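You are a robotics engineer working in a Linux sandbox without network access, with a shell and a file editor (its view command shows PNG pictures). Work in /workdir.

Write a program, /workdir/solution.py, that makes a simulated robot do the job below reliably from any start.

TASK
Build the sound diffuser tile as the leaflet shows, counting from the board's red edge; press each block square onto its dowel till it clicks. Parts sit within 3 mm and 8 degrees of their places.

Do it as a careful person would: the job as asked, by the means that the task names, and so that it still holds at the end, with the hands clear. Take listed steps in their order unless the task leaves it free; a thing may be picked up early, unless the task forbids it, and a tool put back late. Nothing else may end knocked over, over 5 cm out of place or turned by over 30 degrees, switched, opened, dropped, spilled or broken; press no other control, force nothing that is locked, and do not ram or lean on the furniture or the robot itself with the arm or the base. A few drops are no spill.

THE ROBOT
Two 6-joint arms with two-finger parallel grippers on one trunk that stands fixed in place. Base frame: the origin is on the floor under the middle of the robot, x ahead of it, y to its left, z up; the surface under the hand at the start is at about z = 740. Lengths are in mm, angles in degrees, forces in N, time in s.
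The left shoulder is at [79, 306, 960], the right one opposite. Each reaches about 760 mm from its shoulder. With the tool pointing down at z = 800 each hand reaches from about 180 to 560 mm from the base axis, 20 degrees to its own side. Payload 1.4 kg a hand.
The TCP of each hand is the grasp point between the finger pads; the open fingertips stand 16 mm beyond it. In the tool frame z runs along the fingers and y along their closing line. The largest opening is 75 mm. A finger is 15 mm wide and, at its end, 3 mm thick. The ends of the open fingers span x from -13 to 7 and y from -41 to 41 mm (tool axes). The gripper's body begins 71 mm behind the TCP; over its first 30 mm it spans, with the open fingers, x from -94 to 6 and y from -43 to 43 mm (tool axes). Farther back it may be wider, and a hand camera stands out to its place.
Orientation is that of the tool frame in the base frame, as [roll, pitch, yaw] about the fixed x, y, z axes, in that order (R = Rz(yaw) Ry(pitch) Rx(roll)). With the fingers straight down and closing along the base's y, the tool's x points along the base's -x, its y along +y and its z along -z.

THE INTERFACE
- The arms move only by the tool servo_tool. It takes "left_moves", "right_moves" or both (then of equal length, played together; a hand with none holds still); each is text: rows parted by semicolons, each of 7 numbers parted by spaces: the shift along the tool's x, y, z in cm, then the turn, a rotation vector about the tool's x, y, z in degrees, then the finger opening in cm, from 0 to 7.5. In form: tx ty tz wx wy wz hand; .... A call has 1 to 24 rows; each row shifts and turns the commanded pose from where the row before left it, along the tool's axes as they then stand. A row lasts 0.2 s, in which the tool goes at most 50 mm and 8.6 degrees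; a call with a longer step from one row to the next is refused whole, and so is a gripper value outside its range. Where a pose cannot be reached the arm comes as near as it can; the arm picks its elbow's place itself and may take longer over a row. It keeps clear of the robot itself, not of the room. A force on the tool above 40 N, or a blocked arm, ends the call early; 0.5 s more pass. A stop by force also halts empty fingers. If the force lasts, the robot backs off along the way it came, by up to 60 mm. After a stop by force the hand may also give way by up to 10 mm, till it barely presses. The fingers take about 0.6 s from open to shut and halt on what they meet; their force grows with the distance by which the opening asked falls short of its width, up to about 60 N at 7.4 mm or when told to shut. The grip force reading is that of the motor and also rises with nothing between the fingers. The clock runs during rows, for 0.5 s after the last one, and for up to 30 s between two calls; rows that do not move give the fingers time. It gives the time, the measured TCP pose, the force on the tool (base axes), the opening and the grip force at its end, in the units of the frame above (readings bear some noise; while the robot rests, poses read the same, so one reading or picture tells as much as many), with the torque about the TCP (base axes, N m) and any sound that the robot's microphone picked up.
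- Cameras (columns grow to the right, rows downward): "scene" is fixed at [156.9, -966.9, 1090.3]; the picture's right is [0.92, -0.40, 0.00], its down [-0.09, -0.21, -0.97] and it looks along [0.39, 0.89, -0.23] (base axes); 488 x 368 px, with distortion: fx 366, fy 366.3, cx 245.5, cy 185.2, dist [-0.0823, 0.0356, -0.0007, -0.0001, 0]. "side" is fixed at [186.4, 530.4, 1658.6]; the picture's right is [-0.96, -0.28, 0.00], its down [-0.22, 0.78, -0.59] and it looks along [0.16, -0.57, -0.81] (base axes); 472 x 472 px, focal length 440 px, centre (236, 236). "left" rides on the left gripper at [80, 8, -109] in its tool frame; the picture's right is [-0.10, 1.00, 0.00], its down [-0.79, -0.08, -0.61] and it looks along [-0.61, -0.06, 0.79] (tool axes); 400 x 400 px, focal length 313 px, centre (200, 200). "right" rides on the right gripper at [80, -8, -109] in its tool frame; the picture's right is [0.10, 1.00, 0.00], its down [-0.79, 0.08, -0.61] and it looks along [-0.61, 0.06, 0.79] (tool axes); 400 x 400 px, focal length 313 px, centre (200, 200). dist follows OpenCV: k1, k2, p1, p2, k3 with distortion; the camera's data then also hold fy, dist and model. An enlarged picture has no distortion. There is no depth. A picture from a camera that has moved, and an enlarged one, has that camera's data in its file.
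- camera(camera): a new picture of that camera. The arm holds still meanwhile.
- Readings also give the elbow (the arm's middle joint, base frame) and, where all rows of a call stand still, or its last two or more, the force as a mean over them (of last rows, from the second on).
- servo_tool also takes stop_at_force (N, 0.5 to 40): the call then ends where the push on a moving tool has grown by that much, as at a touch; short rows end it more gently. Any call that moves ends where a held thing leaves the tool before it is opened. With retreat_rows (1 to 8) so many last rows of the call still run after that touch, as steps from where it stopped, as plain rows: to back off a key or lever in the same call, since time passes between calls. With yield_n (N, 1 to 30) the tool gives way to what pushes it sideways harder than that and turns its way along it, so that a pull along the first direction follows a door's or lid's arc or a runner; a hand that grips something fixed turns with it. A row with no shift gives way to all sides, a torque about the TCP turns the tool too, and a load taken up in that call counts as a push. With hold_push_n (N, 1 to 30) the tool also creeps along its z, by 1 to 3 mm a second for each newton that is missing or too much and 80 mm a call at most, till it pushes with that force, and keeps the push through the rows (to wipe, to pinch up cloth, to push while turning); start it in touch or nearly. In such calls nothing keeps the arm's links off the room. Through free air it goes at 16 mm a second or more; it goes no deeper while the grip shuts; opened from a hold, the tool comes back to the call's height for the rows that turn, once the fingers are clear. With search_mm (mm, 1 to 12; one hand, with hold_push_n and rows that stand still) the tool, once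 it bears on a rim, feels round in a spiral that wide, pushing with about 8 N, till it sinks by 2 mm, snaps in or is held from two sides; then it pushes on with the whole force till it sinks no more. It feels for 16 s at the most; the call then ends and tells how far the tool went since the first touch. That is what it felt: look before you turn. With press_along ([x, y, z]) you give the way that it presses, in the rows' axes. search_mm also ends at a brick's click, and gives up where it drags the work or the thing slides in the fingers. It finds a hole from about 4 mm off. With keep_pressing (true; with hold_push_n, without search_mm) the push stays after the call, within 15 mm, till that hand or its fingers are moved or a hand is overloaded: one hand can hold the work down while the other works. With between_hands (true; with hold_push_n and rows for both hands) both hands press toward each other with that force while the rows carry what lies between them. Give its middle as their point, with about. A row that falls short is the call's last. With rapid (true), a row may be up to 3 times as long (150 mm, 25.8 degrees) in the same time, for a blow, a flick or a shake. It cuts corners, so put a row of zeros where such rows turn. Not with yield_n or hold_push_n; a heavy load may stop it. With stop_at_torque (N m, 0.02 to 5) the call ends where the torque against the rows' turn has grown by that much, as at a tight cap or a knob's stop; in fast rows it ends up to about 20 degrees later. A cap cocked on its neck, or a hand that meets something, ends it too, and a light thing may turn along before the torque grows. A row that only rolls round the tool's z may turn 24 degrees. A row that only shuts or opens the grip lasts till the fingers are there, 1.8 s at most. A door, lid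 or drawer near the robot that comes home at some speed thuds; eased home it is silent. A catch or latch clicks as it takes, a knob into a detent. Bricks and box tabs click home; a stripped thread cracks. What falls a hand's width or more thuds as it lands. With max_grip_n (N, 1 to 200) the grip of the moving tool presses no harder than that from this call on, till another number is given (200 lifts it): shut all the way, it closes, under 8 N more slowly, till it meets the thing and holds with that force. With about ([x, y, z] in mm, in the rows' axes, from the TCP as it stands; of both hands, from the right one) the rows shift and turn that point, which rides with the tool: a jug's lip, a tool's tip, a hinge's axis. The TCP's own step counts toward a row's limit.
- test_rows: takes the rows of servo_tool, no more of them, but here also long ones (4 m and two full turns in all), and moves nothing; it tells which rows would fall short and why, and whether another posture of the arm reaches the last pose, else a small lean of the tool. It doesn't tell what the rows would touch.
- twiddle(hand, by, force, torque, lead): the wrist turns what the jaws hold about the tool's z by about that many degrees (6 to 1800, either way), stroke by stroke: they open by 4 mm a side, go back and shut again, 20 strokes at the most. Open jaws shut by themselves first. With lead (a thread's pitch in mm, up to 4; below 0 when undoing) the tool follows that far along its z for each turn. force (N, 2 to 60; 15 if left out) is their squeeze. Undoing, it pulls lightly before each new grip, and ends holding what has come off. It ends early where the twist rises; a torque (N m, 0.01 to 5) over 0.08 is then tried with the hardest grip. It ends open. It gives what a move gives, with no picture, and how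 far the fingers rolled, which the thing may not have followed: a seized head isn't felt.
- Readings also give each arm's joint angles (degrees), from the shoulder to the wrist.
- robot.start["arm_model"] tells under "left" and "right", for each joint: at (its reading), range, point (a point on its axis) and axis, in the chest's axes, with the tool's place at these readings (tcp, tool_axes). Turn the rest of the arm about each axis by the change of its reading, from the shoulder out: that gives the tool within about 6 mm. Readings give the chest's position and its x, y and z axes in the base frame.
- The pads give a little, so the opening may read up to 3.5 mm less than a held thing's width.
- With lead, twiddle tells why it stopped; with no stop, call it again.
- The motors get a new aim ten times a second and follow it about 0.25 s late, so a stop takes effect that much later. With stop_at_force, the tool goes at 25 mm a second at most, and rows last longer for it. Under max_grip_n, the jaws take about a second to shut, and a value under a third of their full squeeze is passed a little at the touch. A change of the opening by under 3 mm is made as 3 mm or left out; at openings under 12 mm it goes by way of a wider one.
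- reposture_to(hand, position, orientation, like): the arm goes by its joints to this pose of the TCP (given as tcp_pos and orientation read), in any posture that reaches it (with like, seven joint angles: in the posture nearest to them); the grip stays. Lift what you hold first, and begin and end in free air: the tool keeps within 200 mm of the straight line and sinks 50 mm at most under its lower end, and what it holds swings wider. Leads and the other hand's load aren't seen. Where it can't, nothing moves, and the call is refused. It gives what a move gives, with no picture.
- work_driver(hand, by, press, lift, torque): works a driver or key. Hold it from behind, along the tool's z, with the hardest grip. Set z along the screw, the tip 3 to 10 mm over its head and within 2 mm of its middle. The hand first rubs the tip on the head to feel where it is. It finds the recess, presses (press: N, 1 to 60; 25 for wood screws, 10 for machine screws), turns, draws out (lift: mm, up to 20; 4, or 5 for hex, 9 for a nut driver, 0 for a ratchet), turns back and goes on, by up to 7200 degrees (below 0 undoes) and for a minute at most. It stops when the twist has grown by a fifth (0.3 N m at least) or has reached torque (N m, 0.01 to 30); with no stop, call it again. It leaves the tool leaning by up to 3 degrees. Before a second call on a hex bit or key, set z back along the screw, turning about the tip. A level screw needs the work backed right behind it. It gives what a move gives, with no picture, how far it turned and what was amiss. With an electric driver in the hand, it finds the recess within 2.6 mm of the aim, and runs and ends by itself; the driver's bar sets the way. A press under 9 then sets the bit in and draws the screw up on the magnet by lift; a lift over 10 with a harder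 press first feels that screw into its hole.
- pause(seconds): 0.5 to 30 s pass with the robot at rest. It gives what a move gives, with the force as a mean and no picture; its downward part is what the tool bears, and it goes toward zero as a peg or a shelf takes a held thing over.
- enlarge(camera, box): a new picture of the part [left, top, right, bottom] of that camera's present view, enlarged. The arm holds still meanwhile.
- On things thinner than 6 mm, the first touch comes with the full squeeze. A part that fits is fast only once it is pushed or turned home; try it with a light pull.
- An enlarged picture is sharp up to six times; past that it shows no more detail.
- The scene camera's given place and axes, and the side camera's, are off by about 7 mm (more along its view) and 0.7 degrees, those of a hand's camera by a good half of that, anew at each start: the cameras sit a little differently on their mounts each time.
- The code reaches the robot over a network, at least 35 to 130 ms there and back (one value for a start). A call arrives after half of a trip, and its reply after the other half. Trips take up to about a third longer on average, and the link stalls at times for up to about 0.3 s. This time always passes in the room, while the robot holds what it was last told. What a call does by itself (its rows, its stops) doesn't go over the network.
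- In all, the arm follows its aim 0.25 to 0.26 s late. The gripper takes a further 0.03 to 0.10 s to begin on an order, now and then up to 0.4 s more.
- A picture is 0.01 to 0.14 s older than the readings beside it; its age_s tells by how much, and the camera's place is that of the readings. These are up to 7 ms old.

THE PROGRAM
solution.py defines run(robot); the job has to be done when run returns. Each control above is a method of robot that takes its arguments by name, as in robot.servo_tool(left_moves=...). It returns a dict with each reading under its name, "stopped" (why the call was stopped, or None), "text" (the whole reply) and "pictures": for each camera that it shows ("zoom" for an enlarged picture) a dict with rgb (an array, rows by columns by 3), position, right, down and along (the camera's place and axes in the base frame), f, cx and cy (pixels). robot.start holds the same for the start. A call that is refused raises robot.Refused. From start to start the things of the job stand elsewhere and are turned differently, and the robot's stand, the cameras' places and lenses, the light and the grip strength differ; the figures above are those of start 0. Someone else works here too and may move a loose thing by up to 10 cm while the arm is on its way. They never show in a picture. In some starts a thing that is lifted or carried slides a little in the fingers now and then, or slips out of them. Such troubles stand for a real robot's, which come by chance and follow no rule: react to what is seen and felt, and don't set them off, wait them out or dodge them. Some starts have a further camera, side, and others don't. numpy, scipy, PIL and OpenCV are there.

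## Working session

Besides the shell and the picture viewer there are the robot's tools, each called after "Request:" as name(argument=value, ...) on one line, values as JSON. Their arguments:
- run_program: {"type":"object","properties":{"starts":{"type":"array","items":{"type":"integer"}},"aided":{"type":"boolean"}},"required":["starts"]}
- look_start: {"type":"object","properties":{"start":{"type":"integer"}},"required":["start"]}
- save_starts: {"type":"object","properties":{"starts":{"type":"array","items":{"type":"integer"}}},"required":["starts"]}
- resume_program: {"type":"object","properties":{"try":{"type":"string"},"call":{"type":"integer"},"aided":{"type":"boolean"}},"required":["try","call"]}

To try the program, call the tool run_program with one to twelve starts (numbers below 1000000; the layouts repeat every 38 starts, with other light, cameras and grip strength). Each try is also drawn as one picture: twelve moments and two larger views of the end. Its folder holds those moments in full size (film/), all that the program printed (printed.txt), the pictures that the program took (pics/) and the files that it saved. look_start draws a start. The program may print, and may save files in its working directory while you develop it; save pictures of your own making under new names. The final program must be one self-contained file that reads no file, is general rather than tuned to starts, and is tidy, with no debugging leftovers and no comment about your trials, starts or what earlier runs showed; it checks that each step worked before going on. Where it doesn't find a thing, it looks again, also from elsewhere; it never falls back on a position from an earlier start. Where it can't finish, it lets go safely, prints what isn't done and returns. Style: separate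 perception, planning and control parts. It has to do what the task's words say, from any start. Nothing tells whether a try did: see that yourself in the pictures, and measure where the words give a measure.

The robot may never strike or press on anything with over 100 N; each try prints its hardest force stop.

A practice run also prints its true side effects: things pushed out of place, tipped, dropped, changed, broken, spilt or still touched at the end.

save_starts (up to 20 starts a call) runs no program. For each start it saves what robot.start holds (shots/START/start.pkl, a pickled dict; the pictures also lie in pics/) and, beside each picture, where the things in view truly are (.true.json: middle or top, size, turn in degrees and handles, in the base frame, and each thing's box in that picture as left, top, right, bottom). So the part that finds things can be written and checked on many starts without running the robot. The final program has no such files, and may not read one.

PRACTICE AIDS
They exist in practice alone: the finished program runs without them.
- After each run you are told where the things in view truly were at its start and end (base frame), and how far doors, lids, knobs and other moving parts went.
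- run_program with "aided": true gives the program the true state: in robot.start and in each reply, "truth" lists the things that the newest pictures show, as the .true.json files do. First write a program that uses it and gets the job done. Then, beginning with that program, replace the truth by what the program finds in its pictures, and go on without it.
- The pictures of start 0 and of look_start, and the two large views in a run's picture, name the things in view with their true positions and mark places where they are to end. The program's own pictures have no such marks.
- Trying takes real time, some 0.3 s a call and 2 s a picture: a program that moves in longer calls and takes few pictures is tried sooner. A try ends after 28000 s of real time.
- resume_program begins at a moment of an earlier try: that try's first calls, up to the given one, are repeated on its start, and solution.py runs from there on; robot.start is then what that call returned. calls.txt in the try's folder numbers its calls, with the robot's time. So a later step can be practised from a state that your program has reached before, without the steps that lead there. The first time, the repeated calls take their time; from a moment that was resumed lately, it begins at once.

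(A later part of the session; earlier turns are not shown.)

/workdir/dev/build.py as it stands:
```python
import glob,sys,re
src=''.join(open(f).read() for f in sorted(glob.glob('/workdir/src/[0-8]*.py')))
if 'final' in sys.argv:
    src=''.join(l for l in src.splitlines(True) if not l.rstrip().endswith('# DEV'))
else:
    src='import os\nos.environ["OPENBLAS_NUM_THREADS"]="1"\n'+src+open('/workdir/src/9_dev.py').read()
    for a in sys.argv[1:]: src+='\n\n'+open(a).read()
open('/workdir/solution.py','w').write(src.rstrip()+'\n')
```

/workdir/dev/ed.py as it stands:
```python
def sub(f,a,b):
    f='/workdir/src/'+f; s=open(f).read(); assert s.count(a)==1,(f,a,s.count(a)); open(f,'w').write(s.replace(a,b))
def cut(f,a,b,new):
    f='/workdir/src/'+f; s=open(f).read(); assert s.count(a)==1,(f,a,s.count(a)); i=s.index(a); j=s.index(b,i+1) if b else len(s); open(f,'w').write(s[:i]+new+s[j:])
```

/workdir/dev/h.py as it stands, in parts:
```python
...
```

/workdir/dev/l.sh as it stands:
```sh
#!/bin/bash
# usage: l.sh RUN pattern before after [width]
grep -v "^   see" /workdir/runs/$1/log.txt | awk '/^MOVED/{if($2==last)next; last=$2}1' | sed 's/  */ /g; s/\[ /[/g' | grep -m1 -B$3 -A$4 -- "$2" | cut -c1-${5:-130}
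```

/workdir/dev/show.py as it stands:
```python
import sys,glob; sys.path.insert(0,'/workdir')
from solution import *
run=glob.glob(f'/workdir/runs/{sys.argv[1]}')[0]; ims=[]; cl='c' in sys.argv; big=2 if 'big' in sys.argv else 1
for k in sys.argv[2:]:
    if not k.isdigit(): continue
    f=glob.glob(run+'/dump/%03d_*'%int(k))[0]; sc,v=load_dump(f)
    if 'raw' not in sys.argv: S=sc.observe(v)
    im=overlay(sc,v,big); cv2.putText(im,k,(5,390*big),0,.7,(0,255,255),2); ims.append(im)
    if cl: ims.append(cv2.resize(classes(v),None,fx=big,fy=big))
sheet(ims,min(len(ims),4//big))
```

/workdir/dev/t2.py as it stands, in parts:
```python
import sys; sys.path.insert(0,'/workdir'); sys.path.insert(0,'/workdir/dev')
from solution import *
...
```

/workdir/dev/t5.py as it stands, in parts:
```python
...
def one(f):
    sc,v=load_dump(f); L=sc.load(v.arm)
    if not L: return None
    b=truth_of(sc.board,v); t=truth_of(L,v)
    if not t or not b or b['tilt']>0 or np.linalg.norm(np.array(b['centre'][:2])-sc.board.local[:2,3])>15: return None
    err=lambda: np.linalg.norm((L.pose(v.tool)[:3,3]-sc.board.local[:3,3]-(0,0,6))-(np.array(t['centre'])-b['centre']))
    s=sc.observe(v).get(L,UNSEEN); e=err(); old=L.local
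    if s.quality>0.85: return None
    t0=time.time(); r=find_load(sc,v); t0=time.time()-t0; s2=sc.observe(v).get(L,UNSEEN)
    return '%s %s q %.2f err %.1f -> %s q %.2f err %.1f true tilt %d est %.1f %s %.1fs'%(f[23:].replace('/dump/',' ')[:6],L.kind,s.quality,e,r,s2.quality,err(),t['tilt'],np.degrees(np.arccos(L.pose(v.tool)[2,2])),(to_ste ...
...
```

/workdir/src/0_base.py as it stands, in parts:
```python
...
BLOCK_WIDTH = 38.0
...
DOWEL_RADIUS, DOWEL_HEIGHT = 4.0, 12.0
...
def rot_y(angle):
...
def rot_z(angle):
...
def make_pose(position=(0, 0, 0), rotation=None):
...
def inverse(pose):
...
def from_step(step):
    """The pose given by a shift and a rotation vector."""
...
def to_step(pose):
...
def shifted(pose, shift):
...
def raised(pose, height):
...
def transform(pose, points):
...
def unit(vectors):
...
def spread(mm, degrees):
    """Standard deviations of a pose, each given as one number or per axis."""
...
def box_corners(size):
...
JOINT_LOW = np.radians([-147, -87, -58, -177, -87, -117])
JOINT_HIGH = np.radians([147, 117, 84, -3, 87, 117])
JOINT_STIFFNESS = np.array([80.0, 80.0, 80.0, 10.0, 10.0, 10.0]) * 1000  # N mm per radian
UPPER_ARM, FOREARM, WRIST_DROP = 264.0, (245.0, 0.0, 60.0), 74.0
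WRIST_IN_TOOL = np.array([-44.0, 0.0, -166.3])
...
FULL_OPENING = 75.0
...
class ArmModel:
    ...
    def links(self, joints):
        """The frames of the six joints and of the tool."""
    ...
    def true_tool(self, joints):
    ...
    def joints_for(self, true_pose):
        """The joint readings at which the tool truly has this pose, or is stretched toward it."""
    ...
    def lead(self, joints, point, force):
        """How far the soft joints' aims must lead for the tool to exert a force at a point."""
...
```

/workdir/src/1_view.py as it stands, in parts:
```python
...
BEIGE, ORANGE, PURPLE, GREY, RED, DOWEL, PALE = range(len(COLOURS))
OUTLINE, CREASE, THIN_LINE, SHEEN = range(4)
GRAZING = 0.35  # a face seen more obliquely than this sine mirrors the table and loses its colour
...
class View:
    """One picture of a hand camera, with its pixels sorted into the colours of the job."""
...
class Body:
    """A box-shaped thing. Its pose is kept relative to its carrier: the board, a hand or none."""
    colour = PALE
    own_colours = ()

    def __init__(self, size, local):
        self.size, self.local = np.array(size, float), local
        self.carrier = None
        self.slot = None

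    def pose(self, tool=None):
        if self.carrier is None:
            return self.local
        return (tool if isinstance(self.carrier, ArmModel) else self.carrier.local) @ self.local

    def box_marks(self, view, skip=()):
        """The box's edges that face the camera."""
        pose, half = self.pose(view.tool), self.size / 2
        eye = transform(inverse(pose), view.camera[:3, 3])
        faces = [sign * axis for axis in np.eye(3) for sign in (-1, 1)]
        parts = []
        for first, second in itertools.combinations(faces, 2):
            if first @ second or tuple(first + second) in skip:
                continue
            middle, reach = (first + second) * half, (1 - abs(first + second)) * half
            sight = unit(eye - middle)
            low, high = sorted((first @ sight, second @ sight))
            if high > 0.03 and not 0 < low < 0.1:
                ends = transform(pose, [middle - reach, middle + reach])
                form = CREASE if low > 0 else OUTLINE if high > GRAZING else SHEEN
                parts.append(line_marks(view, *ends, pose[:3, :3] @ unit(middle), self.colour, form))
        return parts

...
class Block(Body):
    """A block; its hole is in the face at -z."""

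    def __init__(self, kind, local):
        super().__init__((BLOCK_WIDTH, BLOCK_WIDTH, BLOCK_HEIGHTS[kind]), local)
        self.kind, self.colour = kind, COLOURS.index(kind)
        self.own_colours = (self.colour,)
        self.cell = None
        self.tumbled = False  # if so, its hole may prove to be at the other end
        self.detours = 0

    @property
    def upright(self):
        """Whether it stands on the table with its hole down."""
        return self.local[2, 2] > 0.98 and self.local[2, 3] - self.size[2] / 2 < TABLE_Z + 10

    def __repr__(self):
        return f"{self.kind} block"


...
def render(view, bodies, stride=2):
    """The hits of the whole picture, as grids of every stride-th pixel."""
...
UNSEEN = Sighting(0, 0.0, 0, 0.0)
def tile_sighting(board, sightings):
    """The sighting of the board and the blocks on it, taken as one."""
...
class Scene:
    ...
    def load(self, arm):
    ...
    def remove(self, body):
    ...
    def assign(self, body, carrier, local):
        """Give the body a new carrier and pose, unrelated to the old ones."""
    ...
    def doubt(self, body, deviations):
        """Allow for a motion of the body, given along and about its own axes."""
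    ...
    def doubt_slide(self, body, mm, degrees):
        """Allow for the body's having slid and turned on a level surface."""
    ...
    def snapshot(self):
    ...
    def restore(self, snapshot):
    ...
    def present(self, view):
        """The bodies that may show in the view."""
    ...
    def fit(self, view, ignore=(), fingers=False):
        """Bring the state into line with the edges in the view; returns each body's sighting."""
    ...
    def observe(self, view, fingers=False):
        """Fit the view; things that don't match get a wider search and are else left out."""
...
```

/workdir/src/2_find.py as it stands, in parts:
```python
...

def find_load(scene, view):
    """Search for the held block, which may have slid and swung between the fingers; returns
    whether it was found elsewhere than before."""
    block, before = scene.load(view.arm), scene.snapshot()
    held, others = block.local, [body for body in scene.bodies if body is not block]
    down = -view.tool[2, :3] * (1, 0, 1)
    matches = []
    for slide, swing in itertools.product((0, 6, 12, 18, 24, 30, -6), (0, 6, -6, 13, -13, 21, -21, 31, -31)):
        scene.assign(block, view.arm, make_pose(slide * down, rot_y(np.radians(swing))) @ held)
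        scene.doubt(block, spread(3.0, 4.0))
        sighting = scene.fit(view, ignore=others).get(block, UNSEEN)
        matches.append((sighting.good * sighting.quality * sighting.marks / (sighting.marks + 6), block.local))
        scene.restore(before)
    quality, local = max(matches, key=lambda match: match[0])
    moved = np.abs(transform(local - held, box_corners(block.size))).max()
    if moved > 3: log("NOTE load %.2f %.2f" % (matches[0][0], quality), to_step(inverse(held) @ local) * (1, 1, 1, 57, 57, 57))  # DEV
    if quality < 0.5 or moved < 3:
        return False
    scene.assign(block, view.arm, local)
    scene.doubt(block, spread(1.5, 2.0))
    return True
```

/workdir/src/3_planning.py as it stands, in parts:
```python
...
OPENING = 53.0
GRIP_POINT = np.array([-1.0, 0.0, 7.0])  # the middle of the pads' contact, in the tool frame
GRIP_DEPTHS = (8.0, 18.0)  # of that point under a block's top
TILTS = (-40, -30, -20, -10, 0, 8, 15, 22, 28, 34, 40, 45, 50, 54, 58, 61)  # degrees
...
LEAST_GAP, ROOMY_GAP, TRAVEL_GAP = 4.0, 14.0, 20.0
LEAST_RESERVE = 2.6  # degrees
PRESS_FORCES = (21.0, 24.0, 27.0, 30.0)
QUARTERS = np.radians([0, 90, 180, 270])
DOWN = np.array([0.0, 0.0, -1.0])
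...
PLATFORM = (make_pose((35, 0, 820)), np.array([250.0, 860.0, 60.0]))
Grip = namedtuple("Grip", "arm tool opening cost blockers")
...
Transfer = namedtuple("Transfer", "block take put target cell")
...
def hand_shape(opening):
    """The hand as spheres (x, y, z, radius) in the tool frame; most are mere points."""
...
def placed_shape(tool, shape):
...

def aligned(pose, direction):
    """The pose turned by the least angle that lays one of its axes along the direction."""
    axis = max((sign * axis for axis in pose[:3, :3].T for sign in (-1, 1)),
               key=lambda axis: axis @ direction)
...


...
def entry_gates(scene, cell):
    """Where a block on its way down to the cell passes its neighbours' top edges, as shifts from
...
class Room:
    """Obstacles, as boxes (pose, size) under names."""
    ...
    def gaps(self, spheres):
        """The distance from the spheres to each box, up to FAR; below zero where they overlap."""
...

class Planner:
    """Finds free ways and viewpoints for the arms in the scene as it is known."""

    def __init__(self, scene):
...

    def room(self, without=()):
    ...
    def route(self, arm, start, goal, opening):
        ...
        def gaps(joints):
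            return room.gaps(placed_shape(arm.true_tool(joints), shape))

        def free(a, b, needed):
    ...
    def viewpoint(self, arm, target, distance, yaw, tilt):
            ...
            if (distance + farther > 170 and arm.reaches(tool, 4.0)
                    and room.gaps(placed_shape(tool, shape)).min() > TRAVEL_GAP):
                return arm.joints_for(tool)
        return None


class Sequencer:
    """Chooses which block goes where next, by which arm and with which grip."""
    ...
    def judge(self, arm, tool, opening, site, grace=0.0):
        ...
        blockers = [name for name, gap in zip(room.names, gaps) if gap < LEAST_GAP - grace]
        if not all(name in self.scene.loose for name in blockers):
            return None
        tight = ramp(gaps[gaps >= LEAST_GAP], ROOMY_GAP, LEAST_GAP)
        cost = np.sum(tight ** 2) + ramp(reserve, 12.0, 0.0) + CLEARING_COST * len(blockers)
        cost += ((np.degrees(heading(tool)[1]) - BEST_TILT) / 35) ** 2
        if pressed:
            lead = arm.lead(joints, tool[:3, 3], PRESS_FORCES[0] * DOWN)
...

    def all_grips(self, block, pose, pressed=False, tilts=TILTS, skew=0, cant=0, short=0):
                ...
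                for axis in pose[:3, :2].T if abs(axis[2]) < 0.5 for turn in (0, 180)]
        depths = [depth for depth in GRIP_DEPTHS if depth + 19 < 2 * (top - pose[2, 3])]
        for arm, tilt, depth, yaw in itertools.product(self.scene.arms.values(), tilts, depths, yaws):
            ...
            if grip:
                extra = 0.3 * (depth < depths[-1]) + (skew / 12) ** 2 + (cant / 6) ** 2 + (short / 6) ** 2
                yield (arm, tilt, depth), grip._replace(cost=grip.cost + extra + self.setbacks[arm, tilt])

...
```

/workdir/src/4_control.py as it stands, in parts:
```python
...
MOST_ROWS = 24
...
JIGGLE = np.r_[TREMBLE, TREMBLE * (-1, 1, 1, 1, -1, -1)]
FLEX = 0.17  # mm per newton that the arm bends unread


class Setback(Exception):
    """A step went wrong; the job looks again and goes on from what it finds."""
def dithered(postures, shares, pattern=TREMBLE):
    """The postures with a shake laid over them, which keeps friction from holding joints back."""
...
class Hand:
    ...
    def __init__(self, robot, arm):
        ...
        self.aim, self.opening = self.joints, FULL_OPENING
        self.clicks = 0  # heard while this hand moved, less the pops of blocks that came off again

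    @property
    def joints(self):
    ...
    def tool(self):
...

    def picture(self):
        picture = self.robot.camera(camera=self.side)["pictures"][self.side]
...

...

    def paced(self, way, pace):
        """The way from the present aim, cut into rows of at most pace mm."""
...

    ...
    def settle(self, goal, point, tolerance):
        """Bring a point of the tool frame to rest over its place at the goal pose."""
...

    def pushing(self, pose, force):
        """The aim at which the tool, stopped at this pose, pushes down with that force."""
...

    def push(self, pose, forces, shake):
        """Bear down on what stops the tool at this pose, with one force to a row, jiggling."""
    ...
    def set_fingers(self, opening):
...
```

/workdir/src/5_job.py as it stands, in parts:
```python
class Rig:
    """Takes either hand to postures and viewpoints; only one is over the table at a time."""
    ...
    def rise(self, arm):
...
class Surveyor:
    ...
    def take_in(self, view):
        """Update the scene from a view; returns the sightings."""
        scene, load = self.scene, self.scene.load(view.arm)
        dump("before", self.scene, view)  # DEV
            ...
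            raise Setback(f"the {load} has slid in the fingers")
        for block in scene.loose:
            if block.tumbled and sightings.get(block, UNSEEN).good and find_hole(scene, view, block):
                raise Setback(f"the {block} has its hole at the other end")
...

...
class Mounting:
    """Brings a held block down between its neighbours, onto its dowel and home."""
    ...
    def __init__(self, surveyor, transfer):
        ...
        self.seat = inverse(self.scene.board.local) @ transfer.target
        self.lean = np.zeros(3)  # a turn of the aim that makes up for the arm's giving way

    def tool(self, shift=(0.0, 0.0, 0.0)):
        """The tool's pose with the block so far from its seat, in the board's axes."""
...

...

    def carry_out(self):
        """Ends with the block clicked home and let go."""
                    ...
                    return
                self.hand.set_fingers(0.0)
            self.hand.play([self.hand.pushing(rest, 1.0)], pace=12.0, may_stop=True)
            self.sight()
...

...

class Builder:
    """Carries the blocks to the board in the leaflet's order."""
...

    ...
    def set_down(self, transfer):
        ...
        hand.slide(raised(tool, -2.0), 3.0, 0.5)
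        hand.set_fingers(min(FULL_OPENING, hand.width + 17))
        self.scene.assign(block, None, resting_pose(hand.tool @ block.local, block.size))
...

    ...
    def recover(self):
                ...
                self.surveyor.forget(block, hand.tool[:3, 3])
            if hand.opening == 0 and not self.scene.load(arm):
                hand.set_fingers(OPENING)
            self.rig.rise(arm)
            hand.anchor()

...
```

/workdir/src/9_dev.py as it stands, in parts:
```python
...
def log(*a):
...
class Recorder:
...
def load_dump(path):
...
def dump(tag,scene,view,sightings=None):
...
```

```bash
cd /workdir && python3 dev/show.py 021_start53 56 82 97 118 && cp view/a.png /tmp/a1.png && python3 dev/show.py 021_start61 c 42 90 && python3 -c "
import cv2,numpy as np
cv2.imwrite('/workdir/view/a.png',np.vstack([cv2.imread('/tmp/a1.png'),cv2.imread('/workdir/view/a.png')]))"
```

```text
(no output)
```

View /workdir/view/a.png

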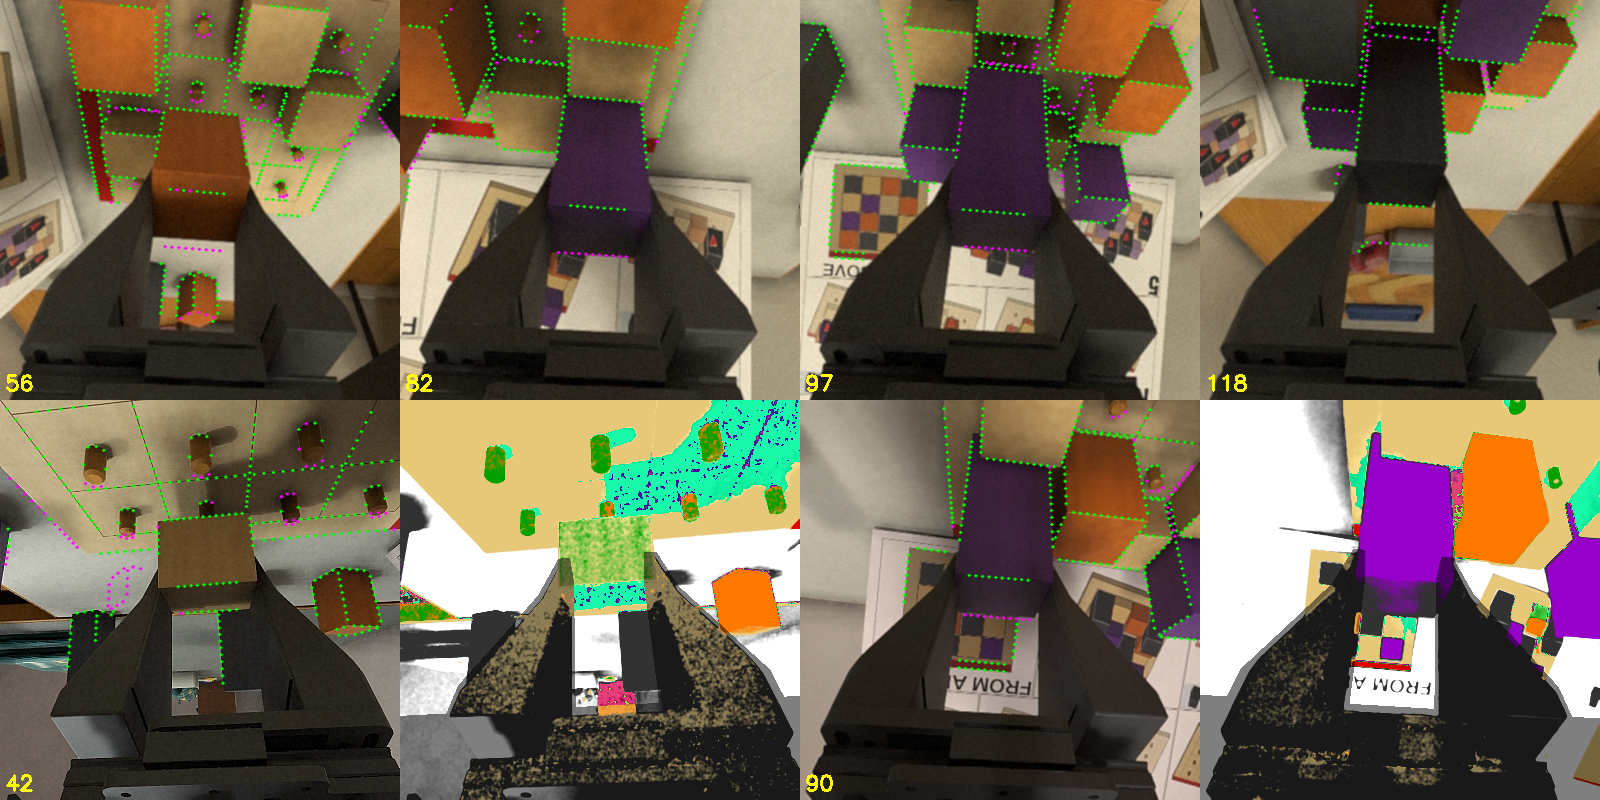

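```bash
cd /workdir && cat > /tmp/e2.py <<'E'
import sys; sys.path.insert(0,'/workdir/dev')
from ed import *
cut('2_find.py','def find_load',None,'''def find_load(scene, view):
    """Search for the held block, which may have slid and swung between the fingers; returns
    whether it was found elsewhere than before."""
    block, before, stride = scene.load(view.arm), scene.snapshot(), 4
    held, others = block.local, [body for body in scene.present(view) if body is not block]
    behind = render(view, others, stride)
    colours = view.colours[::stride, ::stride]
    alike = np.array([body.colour == block.colour for body in others] + [False])[behind.body]
    gain = np.minimum(2 * colours[..., block.colour] + colours[..., TAKEN_FOR[block.colour]] - 1, ~alike)
    gain *= view.free[::stride, ::stride] / 5

    def cover(local):
        block.local = local
        return gain[render(view, [block], stride).depth < behind.depth].sum()

    def refined(local, doubt):
        scene.assign(block, view.arm, local)
        scene.doubt(block, doubt)
        sighting = scene.fit(view, ignore=others).get(block, UNSEEN)
        result = cover(block.local) + 2 * sighting.marks * (2 * sighting.edges - 1), block.local
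        scene.restore(before)
        return result

    down = -view.tool[2, :3] * (1, 0, 1)
    guesses = [make_pose(GRIP_POINT, rot_y(np.radians(swing))) @ shifted(held, slide * down - GRIP_POINT)
               for slide, swing in itertools.product(range(-8, 36, 4), range(-35, 36, 5))]
    guesses = sorted(guesses, key=cover, reverse=True)[:10]
    score, local = max((refined(guess, spread(3.0, 4.0)) for guess in guesses), key=lambda match: match[0])
    better = score - refined(held, spread(0.3, 0.5))[0]
    log("NOTE load %.0f %.0f" % (score, better), to_step(local @ inverse(held)) * (1, 1, 1, 57, 57, 57))  # DEV
    if better < 12 or np.abs(transform(local - held, box_corners(block.size))).max() < 2:
        return False
    scene.assign(block, view.arm, local)
    scene.doubt(block, spread(1.5, 2.0))
    return True


''')
sub('1_view.py','''OUTLINE, CREASE,''','''TAKEN_FOR = {BEIGE: DOWEL, ORANGE: DOWEL, PURPLE: GREY, GREY: GREY}  # in mirrored light
OUTLINE, CREASE,''')
sub('1_view.py','''                form = CREASE if low > 0 else OUTLINE if high > GRAZING else SHEEN
''','''                form = CREASE if low > 0 else OUTLINE if high > self.mirroring else SHEEN
''')
sub('1_view.py','''    own_colours = ()

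''','''    own_colours = ()
    mirroring = GRAZING

''')
sub('1_view.py','''    @property
    def upright(self):''','''    @property
    def mirroring(self):
        """In the hand's shade, the sheen outweighs a dark colour at steeper angles too."""
        return 0.6 if self.colour == PURPLE and isinstance(self.carrier, ArmModel) else GRAZING

    @property
    def upright(self):''')
E
python3 /tmp/e2.py && python3 dev/build.py && sed -i 's/^S.log=.*/N=[];S.log=lambda *a:N.append(a[0])/; s/return .%s %s q/return N[-1][10:]+" "+'"'"'%s %s q/; s/s.quality>0.85/s.quality>0.88/' dev/t5.py && python3 dev/t5.py 021_start53 021_start39 021_start61 021_start48 016_start* > /tmp/o; wc -l /tmp/o; grep True /tmp/o | cut -c1-120| head -50; echo; grep False /tmp/o | sort -k9 -n -r | head -5 | cut -c1-120
```

```text
72 /tmp/o
209 55 53 055 orange q 0.67 err 4.0 -> True q 0.98 err 2.9 true tilt 5 est 4.9 [ 1.5  6.  -6.1] 1.1s
210 73 53 056 orange q 0.61 err 4.5 -> True q 0.98 err 2.1 true tilt 6 est 6.1 [ 2.1  6.1 -7.1] 0.7s
211 81 53 057 orange q 0.57 err 4.5 -> True q 0.98 err 1.9 true tilt 7 est 7.1 [ 2.7  6.1 -8.1] 0.7s
211 61 53 058 orange q 0.65 err 3.6 -> True q 0.98 err 1.9 true tilt 8 est 8.3 [ 2.2  5.5 -6.8] 0.8s
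175 30 53 059 orange q 0.65 err 8.7 -> True q 0.82 err 7.0 true tilt 6 est 6.4 [ 2.5  5.7 -7.6] 0.7s
193 53 53 060 orange q 0.62 err 3.3 -> True q 0.89 err 3.0 true tilt 6 est 6.6 [ 2.   5.5 -6.6] 0.7s
197 48 53 061 orange q 0.69 err 4.3 -> True q 0.92 err 2.4 true tilt 6 est 5.7 [ 1.6  5.6 -5.9] 0.6s
201 66 53 062 orange q 0.59 err 3.8 -> True q 0.92 err 1.4 true tilt 6 est 6.6 [ 2.6  5.2 -7.2] 0.7s
207 77 53 063 orange q 0.56 err 3.6 -> True q 0.94 err 2.0 true tilt 7 est 7.1 [ 2.6  5.4 -7.6] 0.7s
205 61 53 064 orange q 0.62 err 3.2 -> True q 0.94 err 2.1 true tilt 7 est 7.2 [ 2.6  4.8 -7. ] 0.7s
189 51 53 065 orange q 0.62 err 3.7 -> True q 0.89 err 1.3 true tilt 7 est 7.1 [ 2.8  4.2 -6.9] 0.8s
271 74 53 086 purple q 0.68 err 4.5 -> True q 0.95 err 1.0 true tilt 2 est 1.8 [ 2.2  4.9 -0.7] 0.8s
253 39 53 087 purple q 0.72 err 3.8 -> True q 0.87 err 0.6 true tilt 4 est 2.9 [ 1.9  3.4 -2.4] 0.8s
264 51 53 088 purple q 0.70 err 2.9 -> True q 0.90 err 1.2 true tilt 3 est 2.9 [ 1.6  3.6 -2.1] 0.8s
303 99 53 109 grey q 0.66 err 22.9 -> True q 0.88 err 1.5 true tilt 1 est 1.0 [ 6.  22.9  2. ] 0.8s
296 117 53 110 grey q 0.59 err 22.2 -> True q 0.91 err 1.9 true tilt 2 est 3.2 [ 6.3 22.3  1.7] 0.7s
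299 96 53 111 grey q 0.65 err 22.1 -> True q 0.94 err 0.3 true tilt 1 est 1.6 [ 7.7 20.9  0.6] 0.8s
241 21 53 112 grey q 0.66 err 22.1 -> True q 0.81 err 2.7 true tilt 1 est 3.4 [ 7.9 19.9  2.5] 0.8s
240 15 53 113 grey q 0.73 err 21.9 -> True q 0.64 err 12.2 true tilt 1 est 18.6 [ 4.  17.6 18.4] 0.8s
324 69 53 115 grey q 0.79 err 22.9 -> True q 0.99 err 1.7 true tilt 3 est 2.9 [ 7.3 21.8  1.6] 0.9s
318 90 53 116 grey q 0.68 err 22.0 -> True q 0.98 err 2.1 true tilt 2 est 2.9 [ 6.8 21.5  2. ] 0.7s
284 45 53 117 grey q 0.66 err 20.5 -> True q 0.89 err 2.9 true tilt 1 est 6.5 [ 7.  18.4  5.1] 0.7s
245 23 53 118 grey q 0.67 err 20.6 -> True q 0.80 err 0.6 true tilt 0 est 1.6 [ 8.  19.2  1.5] 0.7s
210 69 53 119 grey q 0.59 err 19.7 -> True q 0.88 err 2.0 true tilt 0 est 1.5 [ 7.7 19.6  1.4] 0.7s
211 82 53 120 grey q 0.53 err 19.5 -> True q 0.90 err 2.6 true tilt 0 est 1.3 [ 7.6 19.7  1.3] 0.7s
187 63 53 121 grey q 0.50 err 20.0 -> True q 0.85 err 1.2 true tilt 1 est 0.8 [ 8.6 19.  -0.1] 0.8s
189 66 53 122 grey q 0.52 err 20.0 -> True q 0.89 err 1.2 true tilt 0 est 0.4 [ 8.5 18.9 -0.1] 0.8s
194 88 53 124 grey q 0.46 err 20.6 -> True q 0.84 err 1.6 true tilt 0 est 0.6 [ 8.2 19.1 -0.6] 0.8s
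197 68 53 125 grey q 0.55 err 19.8 -> True q 0.81 err 3.6 true tilt 0 est 1.3 [ 7.  20.8 -0.9] 0.8s
303 110 10 066 purple q 0.57 err 4.8 -> True q 0.95 err 1.8 true tilt 3 est 2.9 [ 3.2  4.2 -4.7] 0.8s
299 48 10 067 purple q 0.77 err 3.6 -> True q 0.95 err 1.6 true tilt 4 est 3.6 [ 2.5  3.2 -3.6] 0.8s
296 66 10 068 purple q 0.67 err 5.5 -> True q 0.95 err 3.4 true tilt 4 est 3.7 [ 2.4  2.7 -3.3] 0.8s
304 56 10 069 purple q 0.73 err 2.0 -> True q 0.94 err 1.2 true tilt 3 est 2.6 [ 2.6  2.1 -3.4] 0.8s
199 70 14 059 orange q 0.73 err 5.7 -> True q 0.99 err 2.1 true tilt 1 est 1.2 [-5.  -3.5  0.8] 0.7s

233 8 53 114 grey q 0.67 err 22.0 -> False q 0.68 err 22.0 true tilt 1 est 0.3 [ 0. -0. -0.] 0.8s
328 -0 12 113 grey q 0.86 err 2.9 -> False q 0.86 err 3.0 true tilt 0 est 0.5 [-0.  0. -0.] 0.8s
264 0 53 095 purple q 0.84 err 2.7 -> False q 0.84 err 2.6 true tilt 9 est 9.7 [ 0. -0. -0.] 0.8s
240 0 12 114 grey q 0.69 err 2.7 -> False q 0.69 err 2.7 true tilt 0 est 0.3 [-0.  0. -0.] 0.7s
253 18 53 089 purple q 0.79 err 2.4 -> False q 0.79 err 2.5 true tilt 3 est 0.8 [ 0.  0. -0.] 0.9s
```

```bash
cd /workdir && cat > /tmp/e3.py <<'E'
import sys; sys.path.insert(0,'/workdir/dev')
from ed import *
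cut('4_control.py','    def picture(self):','    def paced(','''    def listen(self, reply):
        for line in reply["text"].splitlines():
            if line.startswith("heard"):
                self.clicks += line.count("snap") + line.count("click") - line.count("pop")
        return reply

    def picture(self):
        reply = self.listen(self.robot.camera(camera=self.side))
        return View(self.arm, reply["pictures"][self.side], self.width)

    def anchor(self):
        """Make the present pose the commanded one, from which rows count."""
        self.aim = self.joints
        position, orientation, like = (list(self.reply[f"{self.side}_{name}"])
                                       for name in ("tcp_pos", "orientation", "joint angles"))
        try:
            self.reply = self.listen(self.robot.reposture_to(
                hand=self.side, position=position, orientation=orientation, like=like))
        except self.robot.Refused:
            self.reply = self.listen(self.robot.pause(seconds=0.5))

    def play(self, way, opening=None, pace=45.0, may_stop=False):
        """Pass through the postures, one to a row unless that would be more than pace mm."""
        loaded = self.holding and not opening
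        self.opening = self.opening if opening is None else opening
        postures = self.paced(np.clip(way, JOINT_LOW, JOINT_HIGH), pace)
        for first in range(0, len(postures), MOST_ROWS):
            trouble = self.send(postures[first:first + MOST_ROWS])
            if trouble:
                self.anchor()
            if loaded and not self.holding:
                raise Setback(f"the block slipped from the {self.side} hand")
            if trouble and may_stop:
                return
            if trouble:
                raise Setback(f"the {self.side} arm {trouble}")

    def send(self, postures):
        """Play one call's rows; returns what kept the arm from following them, or None."""
        poses = [self.arm.links(joints)[-1] for joints in (self.aim, *postures)]
        steps = [to_step(inverse(a) @ b) for a, b in zip(poses, poses[1:])]
        rows = [(*step[:3] / 10, *np.degrees(step[3:]), self.opening / 10) for step in steps]
        text = ";".join(" ".join(f"{value:.5f}" for value in row) for row in rows)
        try:
            self.reply = self.listen(self.robot.servo_tool(**{self.side + "_moves": text}))
        except self.robot.Refused:
            return "refused a move"
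        self.aim = postures[-1]
        if "out of reach" in self.reply["text"] or "short by" in self.reply["text"]:
            return "fell short of its aim"
        return "was stopped" if self.reply["stopped"] else None

''')
cut('4_control.py','    def pushing(',None,'''    def push(self, poses, forces, shake):
        """Bear down on what stops the tool, with one pose and one force to a row, jiggling."""
        aims = [pushing_aim(self.arm, pose, force) for pose, force in zip(poses, forces)]
        self.play(dithered(aims, [shake] * (len(aims) - 1) + [0.0], JIGGLE), may_stop=True)

    def ease(self, pose, force):
        self.play([pushing_aim(self.arm, pose, force)], pace=12.0, may_stop=True)

    def shut(self):
        self.play([self.aim] * 2, 0.0)

    def open(self, opening, aim):
        """Open the fingers while the aim goes over to this one. A stop halts them, so insist."""
        for _ in range(3):
            self.play(np.linspace(self.aim, aim, 3), opening, may_stop=True)
            if self.width > opening - 4:
                return
        raise Setback(f"the {self.side} hand doesn't open")


''')
sub('4_control.py','FLEX = 0.17  # mm per newton that the arm bends unread\n','')
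sub('0_base.py','UPPER_ARM, FOREARM','FLEX = 0.17  # mm per newton that the arm bends unread\nUPPER_ARM, FOREARM')
sub('3_planning.py','''def aligned(pose''','''def pushing_aim(arm, tool, force):
    """The aim at which the tool, stopped at this pose, pushes down with that force."""
    joints = arm.joints_for(raised(tool, -FLEX * force))
    return joints + arm.lead(joints, transform(tool, GRIP_POINT), force * DOWN)


def aligned(pose''')
sub('3_planning.py','''class Planner:''','''def platform_gap(arm, joints, opening):
    """The hand's distance from the robot's platform as the robot reckons it, by its readings."""
    hand = placed_shape(arm.links(joints)[-1], hand_shape(opening))
    return Room({"platform": PLATFORM}).gaps(hand)[0]


class Planner:''')
sub('3_planning.py','''            return room.gaps(placed_shape(arm.true_tool(joints), shape))
''','''            return np.r_[room.gaps(placed_shape(arm.true_tool(joints), shape)),
                         platform_gap(arm, joints, opening or BLOCK_WIDTH)]
''')
sub('3_planning.py','''                    and room.gaps(placed_shape(tool, shape)).min() > TRAVEL_GAP):''','''                    and room.gaps(placed_shape(tool, shape)).min() > TRAVEL_GAP
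                    and platform_gap(arm, arm.joints_for(tool), FULL_OPENING) > LEAST_GAP):''')
sub('3_planning.py','''        if not all(name in self.scene.loose for name in blockers):
            return None
''','''        if not all(name in self.scene.loose for name in blockers):
            return None
        if any(platform_gap(arm, pushing_aim(arm, tool, force), opening) < LEAST_GAP - grace
               for force in ((0, 10, *PRESS_FORCES) if pressed else (0,))):
            return None
''')
sub('3_planning.py','PRESS_FORCES = (21.0, 24.0, 27.0, 30.0)','PRESS_FORCES = (21.0, 27.0)')
sub('3_planning.py','GRIP_DEPTHS = (8.0, 18.0)','GRIP_DEPTHS = (8.0, 12.0, 18.0, 26.0)')
sub('3_planning.py','depth + 19 < 2','depth + 17 < 2')
sub('3_planning.py','extra = 0.3 * (depth < depths[-1]) + (skew','extra = (depths[-1] - depth) / 25 + (skew')

cut('5_job.py','        scene, load = self.scene, self.scene.load(view.arm)','        for block in scene.loose:\n            if block.tumbled','''        scene, load, before = self.scene, self.scene.load(view.arm), self.scene.snapshot()
        dump("before", self.scene, view)  # DEV
        sightings = scene.observe(view)
        slid = find_load(scene, view) if load and sightings.get(load, UNSEEN).quality < 0.88 else None
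        if slid is not None:
            scene.restore(before)
            scene.assign(load, view.arm, slid)
            scene.doubt(load, spread(1.5, 2.0))
            sightings = scene.observe(view)
        dump("after", self.scene, view, sightings)  # DEV
''')
sub('2_find.py','''fingers; returns
    whether it was found elsewhere than before."""''','''fingers; returns its
    pose in the tool frame if that is plainly another than before, else None."""''')
cut('2_find.py','    log("NOTE load',None,'''    if better > 8: log("NOTE load %.0f %.0f" % (score, better), to_step(local @ inverse(held)) * (1, 1, 1, 57, 57, 57))  # DEV
    return local if better > 12 and displacement(block, held, local) > 2 else None


''')
sub('2_find.py','def find_load','''def displacement(body, first, second):
    """How far the body's corners move, at most, from one pose to another."""
    return np.linalg.norm(transform(second - first, box_corners(body.size)), axis=1).max()


def find_load''')
cut('5_job.py','        self.lean = np.zeros(3)','    def tool(self, shift','''        self.earlier_clicks = self.hand.clicks

    @property
    def clicked(self):
        return self.hand.clicks > self.earlier_clicks

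''')
cut('5_job.py','    def carry_out(self):','class Builder','''    @property
    def rest(self):
        """The tool's pose with the block on its dowel, as it would be without the push."""
        return raised(self.hand.tool, -self.height)

    def carry_out(self):
        """Ends with the block clicked home and let go, or else with a setback."""
        for _ in range(2):
            try:
                self.lower()
                self.press_home()
            except Setback:
                if not self.clicked:
                    raise
            rest = self.rest
            self.hand.ease(rest, 2.5)
            if self.clicked:
                self.hand.open(OPENING, self.hand.arm.joints_for(rest))
                break
        if not self.clicked:
            raise Setback(f"the {self.block} came off its dowel again")

    def lower(self):
        if self.height < DOWEL_HEIGHT / 2:
            return
        self.sight()
        for gate in entry_gates(self.scene, self.cell):
            if not any(self.pass_edges(gate) for _ in range(4)):
                raise Setback(f"the {self.block} didn't pass its neighbours")
        if not any(self.thread(aside) for aside in ((0, 0), (0, 0), (2, 0), (-1, 2), (-1, -2))):
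            raise Setback(f"the {self.block} didn't go onto its dowel")

    def sight(self):
        """Measure anew how the block sits in the fingers and where the board is."""
        held = self.block.local
        self.scene.doubt(self.block, spread(1.0, 1.5))
        self.scene.doubt_slide(self.scene.board, 1.0, 0.4)
        sightings = self.surveyor.take_in(self.hand.picture())
        tile = tile_sighting(self.scene.board, sightings)
        log("   sight", transform(self.hand.tool, self.foot) - transform(self.tool(), self.foot), "tile %d %.2f" % (tile.marks, tile.edges))  # DEV
        if sightings.get(self.block, UNSEEN).bad or displacement(self.block, held, self.block.local) > 8:
            raise Setback(f"the {self.block} has slid in the fingers")
        if tile.marks >= 30 and tile.edges < 0.5:
            raise Setback("the board isn't where it was")

    def hover(self, gate):
        self.hand.slide(raised(self.tool(gate), self.HOVER), 10.0, 0.7)
        self.sight()
        if self.height < gate[2] + self.HOVER / 2:
            self.hand.slide(raised(self.tool(gate), self.HOVER), 10.0, 0.7)
        self.hand.settle(raised(self.tool(gate), self.HOVER), self.foot, 1.4)

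    def pass_edges(self, gate):
        self.hover(gate)
        self.hand.slide(raised(self.tool(gate), -7.0), 2.5, 0.7)
        log("   gate", gate, transform(self.hand.tool, self.foot) - transform(self.tool(gate), self.foot))  # DEV
        return self.height < gate[2] - 3

    def thread(self, aside):
        """Let the hole feel its way onto the dowel under a light, growing push."""
        gate = np.r_[aside, DOWEL_HEIGHT - 1]
        self.hover(gate)
        self.hand.slide(self.tool(gate), 2.0, 0.6)
        for forces in (np.linspace(1, 4, 13), np.linspace(4, 10, 13)):
            self.hand.push(itertools.repeat(self.tool(gate)), forces, 0.8)
            log("   thread", forces[-1], transform(self.hand.tool, self.foot) - transform(self.tool(), self.foot))  # DEV
            if self.clicked or self.height < DOWEL_HEIGHT / 2:
                return True
        return False

    def press_home(self):
        """A block that leans jams on its dowel, so each further press tips it the other way."""
        for force in PRESS_FORCES:
            lean = np.zeros(3)
            self.press(force * np.minimum(np.linspace(0.4, 2.0, 9), 1), lean, lean, 0.5)
            for step in np.radians([2.0, 1.8, 1.5, 1.2]):
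                if self.clicked:
                    return
                upright = unit(np.cross((self.hand.tool @ self.block.local)[:3, 2],
                                        self.scene.board.local[:3, 2]))
                self.press([force] * 9, lean, lean + step * upright, 1.0)
                lean = lean + step * upright
            if self.clicked:
                return
            self.hand.ease(self.rest, 1.0)
            self.sight()
        raise Setback(f"the {self.block} didn't click")

    def press(self, forces, first_lean, last_lean, shake):
        """Press the block down while the aim turns about its foot from one lean to the other."""
        foot = transform(self.tool(), self.foot)
        self.hand.push([from_step(np.r_[foot, lean]) @ shifted(self.tool(), -foot)
                        for lean in np.linspace(first_lean, last_lean, len(forces))], forces, shake)
        log("   pressed", forces[-1], self.clicked, np.degrees(last_lean), self.hand.reply[self.hand.side + "_contact_force"], np.degrees(to_step(self.hand.tool @ inverse(self.tool()))[3:]))  # DEV


''')
sub('5_job.py','''        hand.set_fingers(0.0)
        if not hand.holding''','''        hand.shut()
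        if not hand.holding''')
sub('5_job.py','hand.set_fingers(min(FULL_OPENING, hand.width + 17))','hand.open(min(FULL_OPENING, hand.width + 17), hand.aim)')
sub('5_job.py','''            if hand.opening == 0 and not self.scene.load(arm):
                hand.set_fingers(OPENING)
            self.rig.rise(arm)
            hand.anchor()''','''            if hand.width < OPENING - 4 and not self.scene.load(arm):
                hand.open(OPENING, hand.joints)
            self.rig.rise(arm)''')
sub('4_control.py','''blocks that came off again
''','''blocks that came off again
        self.anchor()
''')
E
python3 /tmp/e3.py; grep -n "set_fingers\|\.pushing(" src/*.py; sed -n '284,294p' runs/021_start39/calls.txt; cat > exp/e7.py <<'E'
def run(robot):
    robot=Recorder(robot)
    scene,v=load_dump('/workdir/runs/021_start39/dump/068_before.pkl'); scene.observe(v)
    b=Builder(Rig(robot,scene)); arm=scene.arms['right']; block=scene.load(arm); hand=b.rig.hands[arm]; hand.opening=0
    b.sequencer=Sequencer(scene,b.planner)
    seat=scene.board.seat((1,2),'orange'); now=hand.tool@block.local
    target=max((seat@make_pose(rotation=rot_z(t)) for t in QUARTERS),key=lambda t:np.trace(t[:3,:3].T@now[:3,:3]))
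    m=Mounting(b.surveyor,Transfer(block,None,Grip(arm,None,0,0,[]),target,(1,2)))
    try: m.carry_out()
    except Setback as s: log('SETBACK',s)
    log('done',m.clicked,hand.width,m.height)
    scene.remove(block); b.rig.rise(arm)
E
python3 dev/build.py exp/e7.py; head -12 exp/e4.py | cut -c1-200
```

```text
284 538.9 s servo_tool
285 540.3 s servo_tool
286 540.4 s camera
287 542.4 s servo_tool
288 544.2 s servo_tool
289 546.0 s servo_tool
290 548.3 s servo_tool
291 551.5 s servo_tool
292 553.9 s servo_tool
293 555.5 s servo_tool
294 555.6 s camera
def run(robot):
    ims=[]
    for i in range(5):
        r=robot.camera(camera='right'); p=r['pictures']['right']; q=robot.camera(camera='scene')['pictures']['scene']
        ims.append(np.vstack([cv2.resize(np.array(x['rgb'])[...,::-1],(320,h)) for x,h in ((p,320),(q,242))]))
        r=robot.pause(seconds=0.5); print(r['clock'],r['right_tcp_pos'],r['right_elbow'],r['right_ft_torque'])
    cv2.imwrite('seq.png',np.hstack(ims))
```

Request:
resume_program(try="021_start39", call=291, aided=true)

```text
start 39: the program ran to its end; ended at 584 s after 17 calls; force stops 0; side effects: df orange is still touched; picture: runs/024_start39/film.png
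truly, at the start (base frame, mm): dowel board middle [372.0, -85.0, 756.0], turned -89.0 degrees; purple block middle [390.0, 205.0, 780.0], turned 153.0 degrees; beige block middle [223.0, -190.0, 755.0], turned 51.0 degrees; grey block middle [304.0, -280.0, 792.0], turned -87.0 degrees; orange block middle [603.0, -356.0, 767.0], turned -127.0 degrees; beige block middle [422.0, -248.0, 755.0], turned -129.0 degrees; grey block middle [369.0, 125.0, 792.0], turned 155.0 degrees; orange block middle [303.0, 61.0, 767.0], turned -20.0 degrees; purple block middle [415.0, -323.0, 780.0], turned 20.0 degrees; orange block middle [219.0, -14.0, 767.0], turned -50.0 degrees; purple block middle [432.0, 69.0, 780.0], turned -13.0 degrees; beige block middle [212.0, -308.0, 755.0], turned 85.0 degrees; grey block middle [442.0, -414.0, 792.0], turned 116.0 degrees; orange block middle [351.0, -360.0, 767.0], turned 164.0 degrees; beige block middle [490.0, 184.0, 755.0], turned 49.0 degrees; grey block middle [225.0, 161.0, 792.0], turned -30.0 degrees
truly, at the end (base frame, mm): dowel board middle [372.0, -85.0, 756.0], turned -89.0 degrees; purple block middle [390.0, 205.0, 780.0], turned 153.0 degrees; beige block middle [391.0, -25.0, 775.0], turned 90.0 degrees; grey block middle [513.0, -365.0, 792.0], turned -180.0 degrees; orange block middle [603.0, -356.0, 767.0], turned -127.0 degrees; beige block middle [432.0, -64.0, 775.0], turned -89.0 degrees; grey block middle [369.0, 125.0, 792.0], turned 155.0 degrees; orange block middle [433.0, -144.0, 788.0], turned -88.0 degrees; purple block middle [415.0, -323.0, 780.0], turned 20.0 degrees; orange block middle [385.0, -108.0, 870.0], turned -89.0 degrees; purple block middle [432.0, 69.0, 780.0], turned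 -13.0 degrees; beige block middle [312.0, -106.0, 775.0], turned -90.0 degrees; grey block middle [442.0, -414.0, 792.0], turned 116.0 degrees; orange block middle [351.0, -25.0, 788.0], turned -89.0 degrees; beige block middle [353.0, -145.0, 775.0], turned 1.0 degrees; grey block middle [225.0, 161.0, 792.0], turned -30.0 degrees
```

```bash
cd /workdir; d=$(ls -d runs/* | tail -1); echo $d; cut -c1-200 $d/log.txt; tail -12 $d/calls.txt
```

```text
runs/024_start39
   pressed 21.0 False [0. 0. 0.] [-1.0, 1.3, 21.1] [-0.7 -0.3 -1. ]
   pressed 21.0 False [ 1.9  0.7 -0. ] [-4.1, 3.1, 21.8] [-0.5 -0.4 -1. ]
   pressed 21.0 False [3.3 1.8 0. ] [-5.3, 4.1, 21.1] [ 0.2  0.1 -0.5]
   pressed 21.0 False [2.  1.1 0. ] [-5.7, 0.1, 22.1] [ 0.2  0.3 -0.7]
   pressed 21.0 False [ 1.2  0.1 -0. ] [-2.4, 0.9, 21.8] [ 0.4 -0.2 -0.7]
   sight [ 1.2  0.8 -0.2] tile 398 0.91
   pressed 27.0 False [0. 0. 0.] [-1.5, 1.4, 26.4] [-1.2 -0.2 -0.9]
   pressed 27.0 False [ 2.   0.4 -0. ] [-4.4, 2.4, 26.8] [-0.6 -0.6 -0.5]
   pressed 27.0 False [3.3 1.6 0. ] [-4.9, 5.1, 27.5] [-0.1  0.  -0.5]
   pressed 27.0 False [ 4.7  1.  -0. ] [-5.7, 5.6, 25.8] [ 0.6 -0.1  0.6]
   pressed 27.0 False [ 3.5  1.3 -0. ] [-5.7, 3.6, 26.9] [0.6 0.  0.3]
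   sight [ 1.5  0.4 -0.1] tile 384 0.91
SETBACK the orange block didn't click
done False 37.0 -0.10403795219986023
297 563.3 s servo_tool
298 565.7 s servo_tool
299 567.3 s servo_tool
300 567.4 s camera
301 570.1 s servo_tool
302 572.5 s servo_tool
303 574.9 s servo_tool
304 577.3 s servo_tool
305 579.7 s servo_tool
306 581.5 s servo_tool
307 581.6 s camera
308 583.7 s servo_tool
```

```bash
cd /workdir && dev/l.sh 021_start39 "TRANSFER 872" 0 18 | tail -9; python3 dev/h.py 021_start39 120 128 | cut -c1-130; python3 dev/h.py 024_start39 1 2 | cut -c1-130; python3 dev/show.py 021_start39 big 70 125
```

```text
 sight [-0.5 0.4 20.4] tile 413 0.94
 settle 2 [-0.1 -0. -1.7]
 thread 4.0 [-0.6 -2.2 10.1]
 thread 10.0 [-0.9 -2.5 9.5]
 sight [0.5 -2.9 15.9] tile 403 0.94
 settle 1 [-0.8 -0.9 -1. ]
 thread 4.0 [-0.3 1.6 3.1]
 pressed 21.0 7 [-1.2, 1.2, 19.6] [-0.2 -0.4 0.2]
 HOME
120 orange true [ 72.4   9.5 157. ] yaw 0.0 tilt 0 | est [ 71.4   9.8 161.3] tilt [-0.4  0.4] yaw 0.4 board [372.0, -87.0, 756.0] 
121 orange true [20.7 19.3 95. ] yaw 0.0 tilt 0 | est [19.3 19.7 98.5] tilt [-0.3  0.3] yaw 0.2 board [372.0, -87.0, 756.0] -88.0 
122 orange true [21.6 17.3 70. ] yaw -1.0 tilt 1 | est [20.  17.9 74.1] tilt [-0.2  0.2] yaw -0.2 board [372.0, -87.0, 756.0] -88.
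123 orange true [21.7 18.3 53. ] yaw 0.0 tilt 1 | est [20.3 18.8 57.7] tilt [0.2 0.1] yaw -0.3 board [372.0, -87.0, 756.0] -88.0 w
124 orange true [24.7 19.2 49. ] yaw 0.0 tilt 1 | est [23.2 19.7 53.3] tilt [-0.3  0.2] yaw -0.3 board [372.0, -87.0, 756.0] -88.0
127 purple true [-149.3   50.2  156. ] yaw 0.0 tilt 1 | est [-148.1   49.8  161.6] tilt [0.4 0.7] yaw 0.2 board [372.0, -87.0, 756
128 purple true [-61.   58.2  78. ] yaw -1.0 tilt 0 | est [-61.1  59.5  83.1] tilt [-0.1  0.8] yaw -0.2 board [372.0, -87.0, 756.0
1 orange true [19.3 18.7 33. ] yaw -1.0 tilt 3 | est [19.9 20.6 37.4] tilt [ 0.6 -1.7] yaw -0.5 board [372.0, -85.0, 756.0] -89.0 
2 orange true [20.3 18.6 33. ] yaw -1.0 tilt 3 | est [20.  20.5 37.3] tilt [ 0.8 -2.1] yaw -0.2 board [372.0, -85.0, 756.0] -89.0 
```

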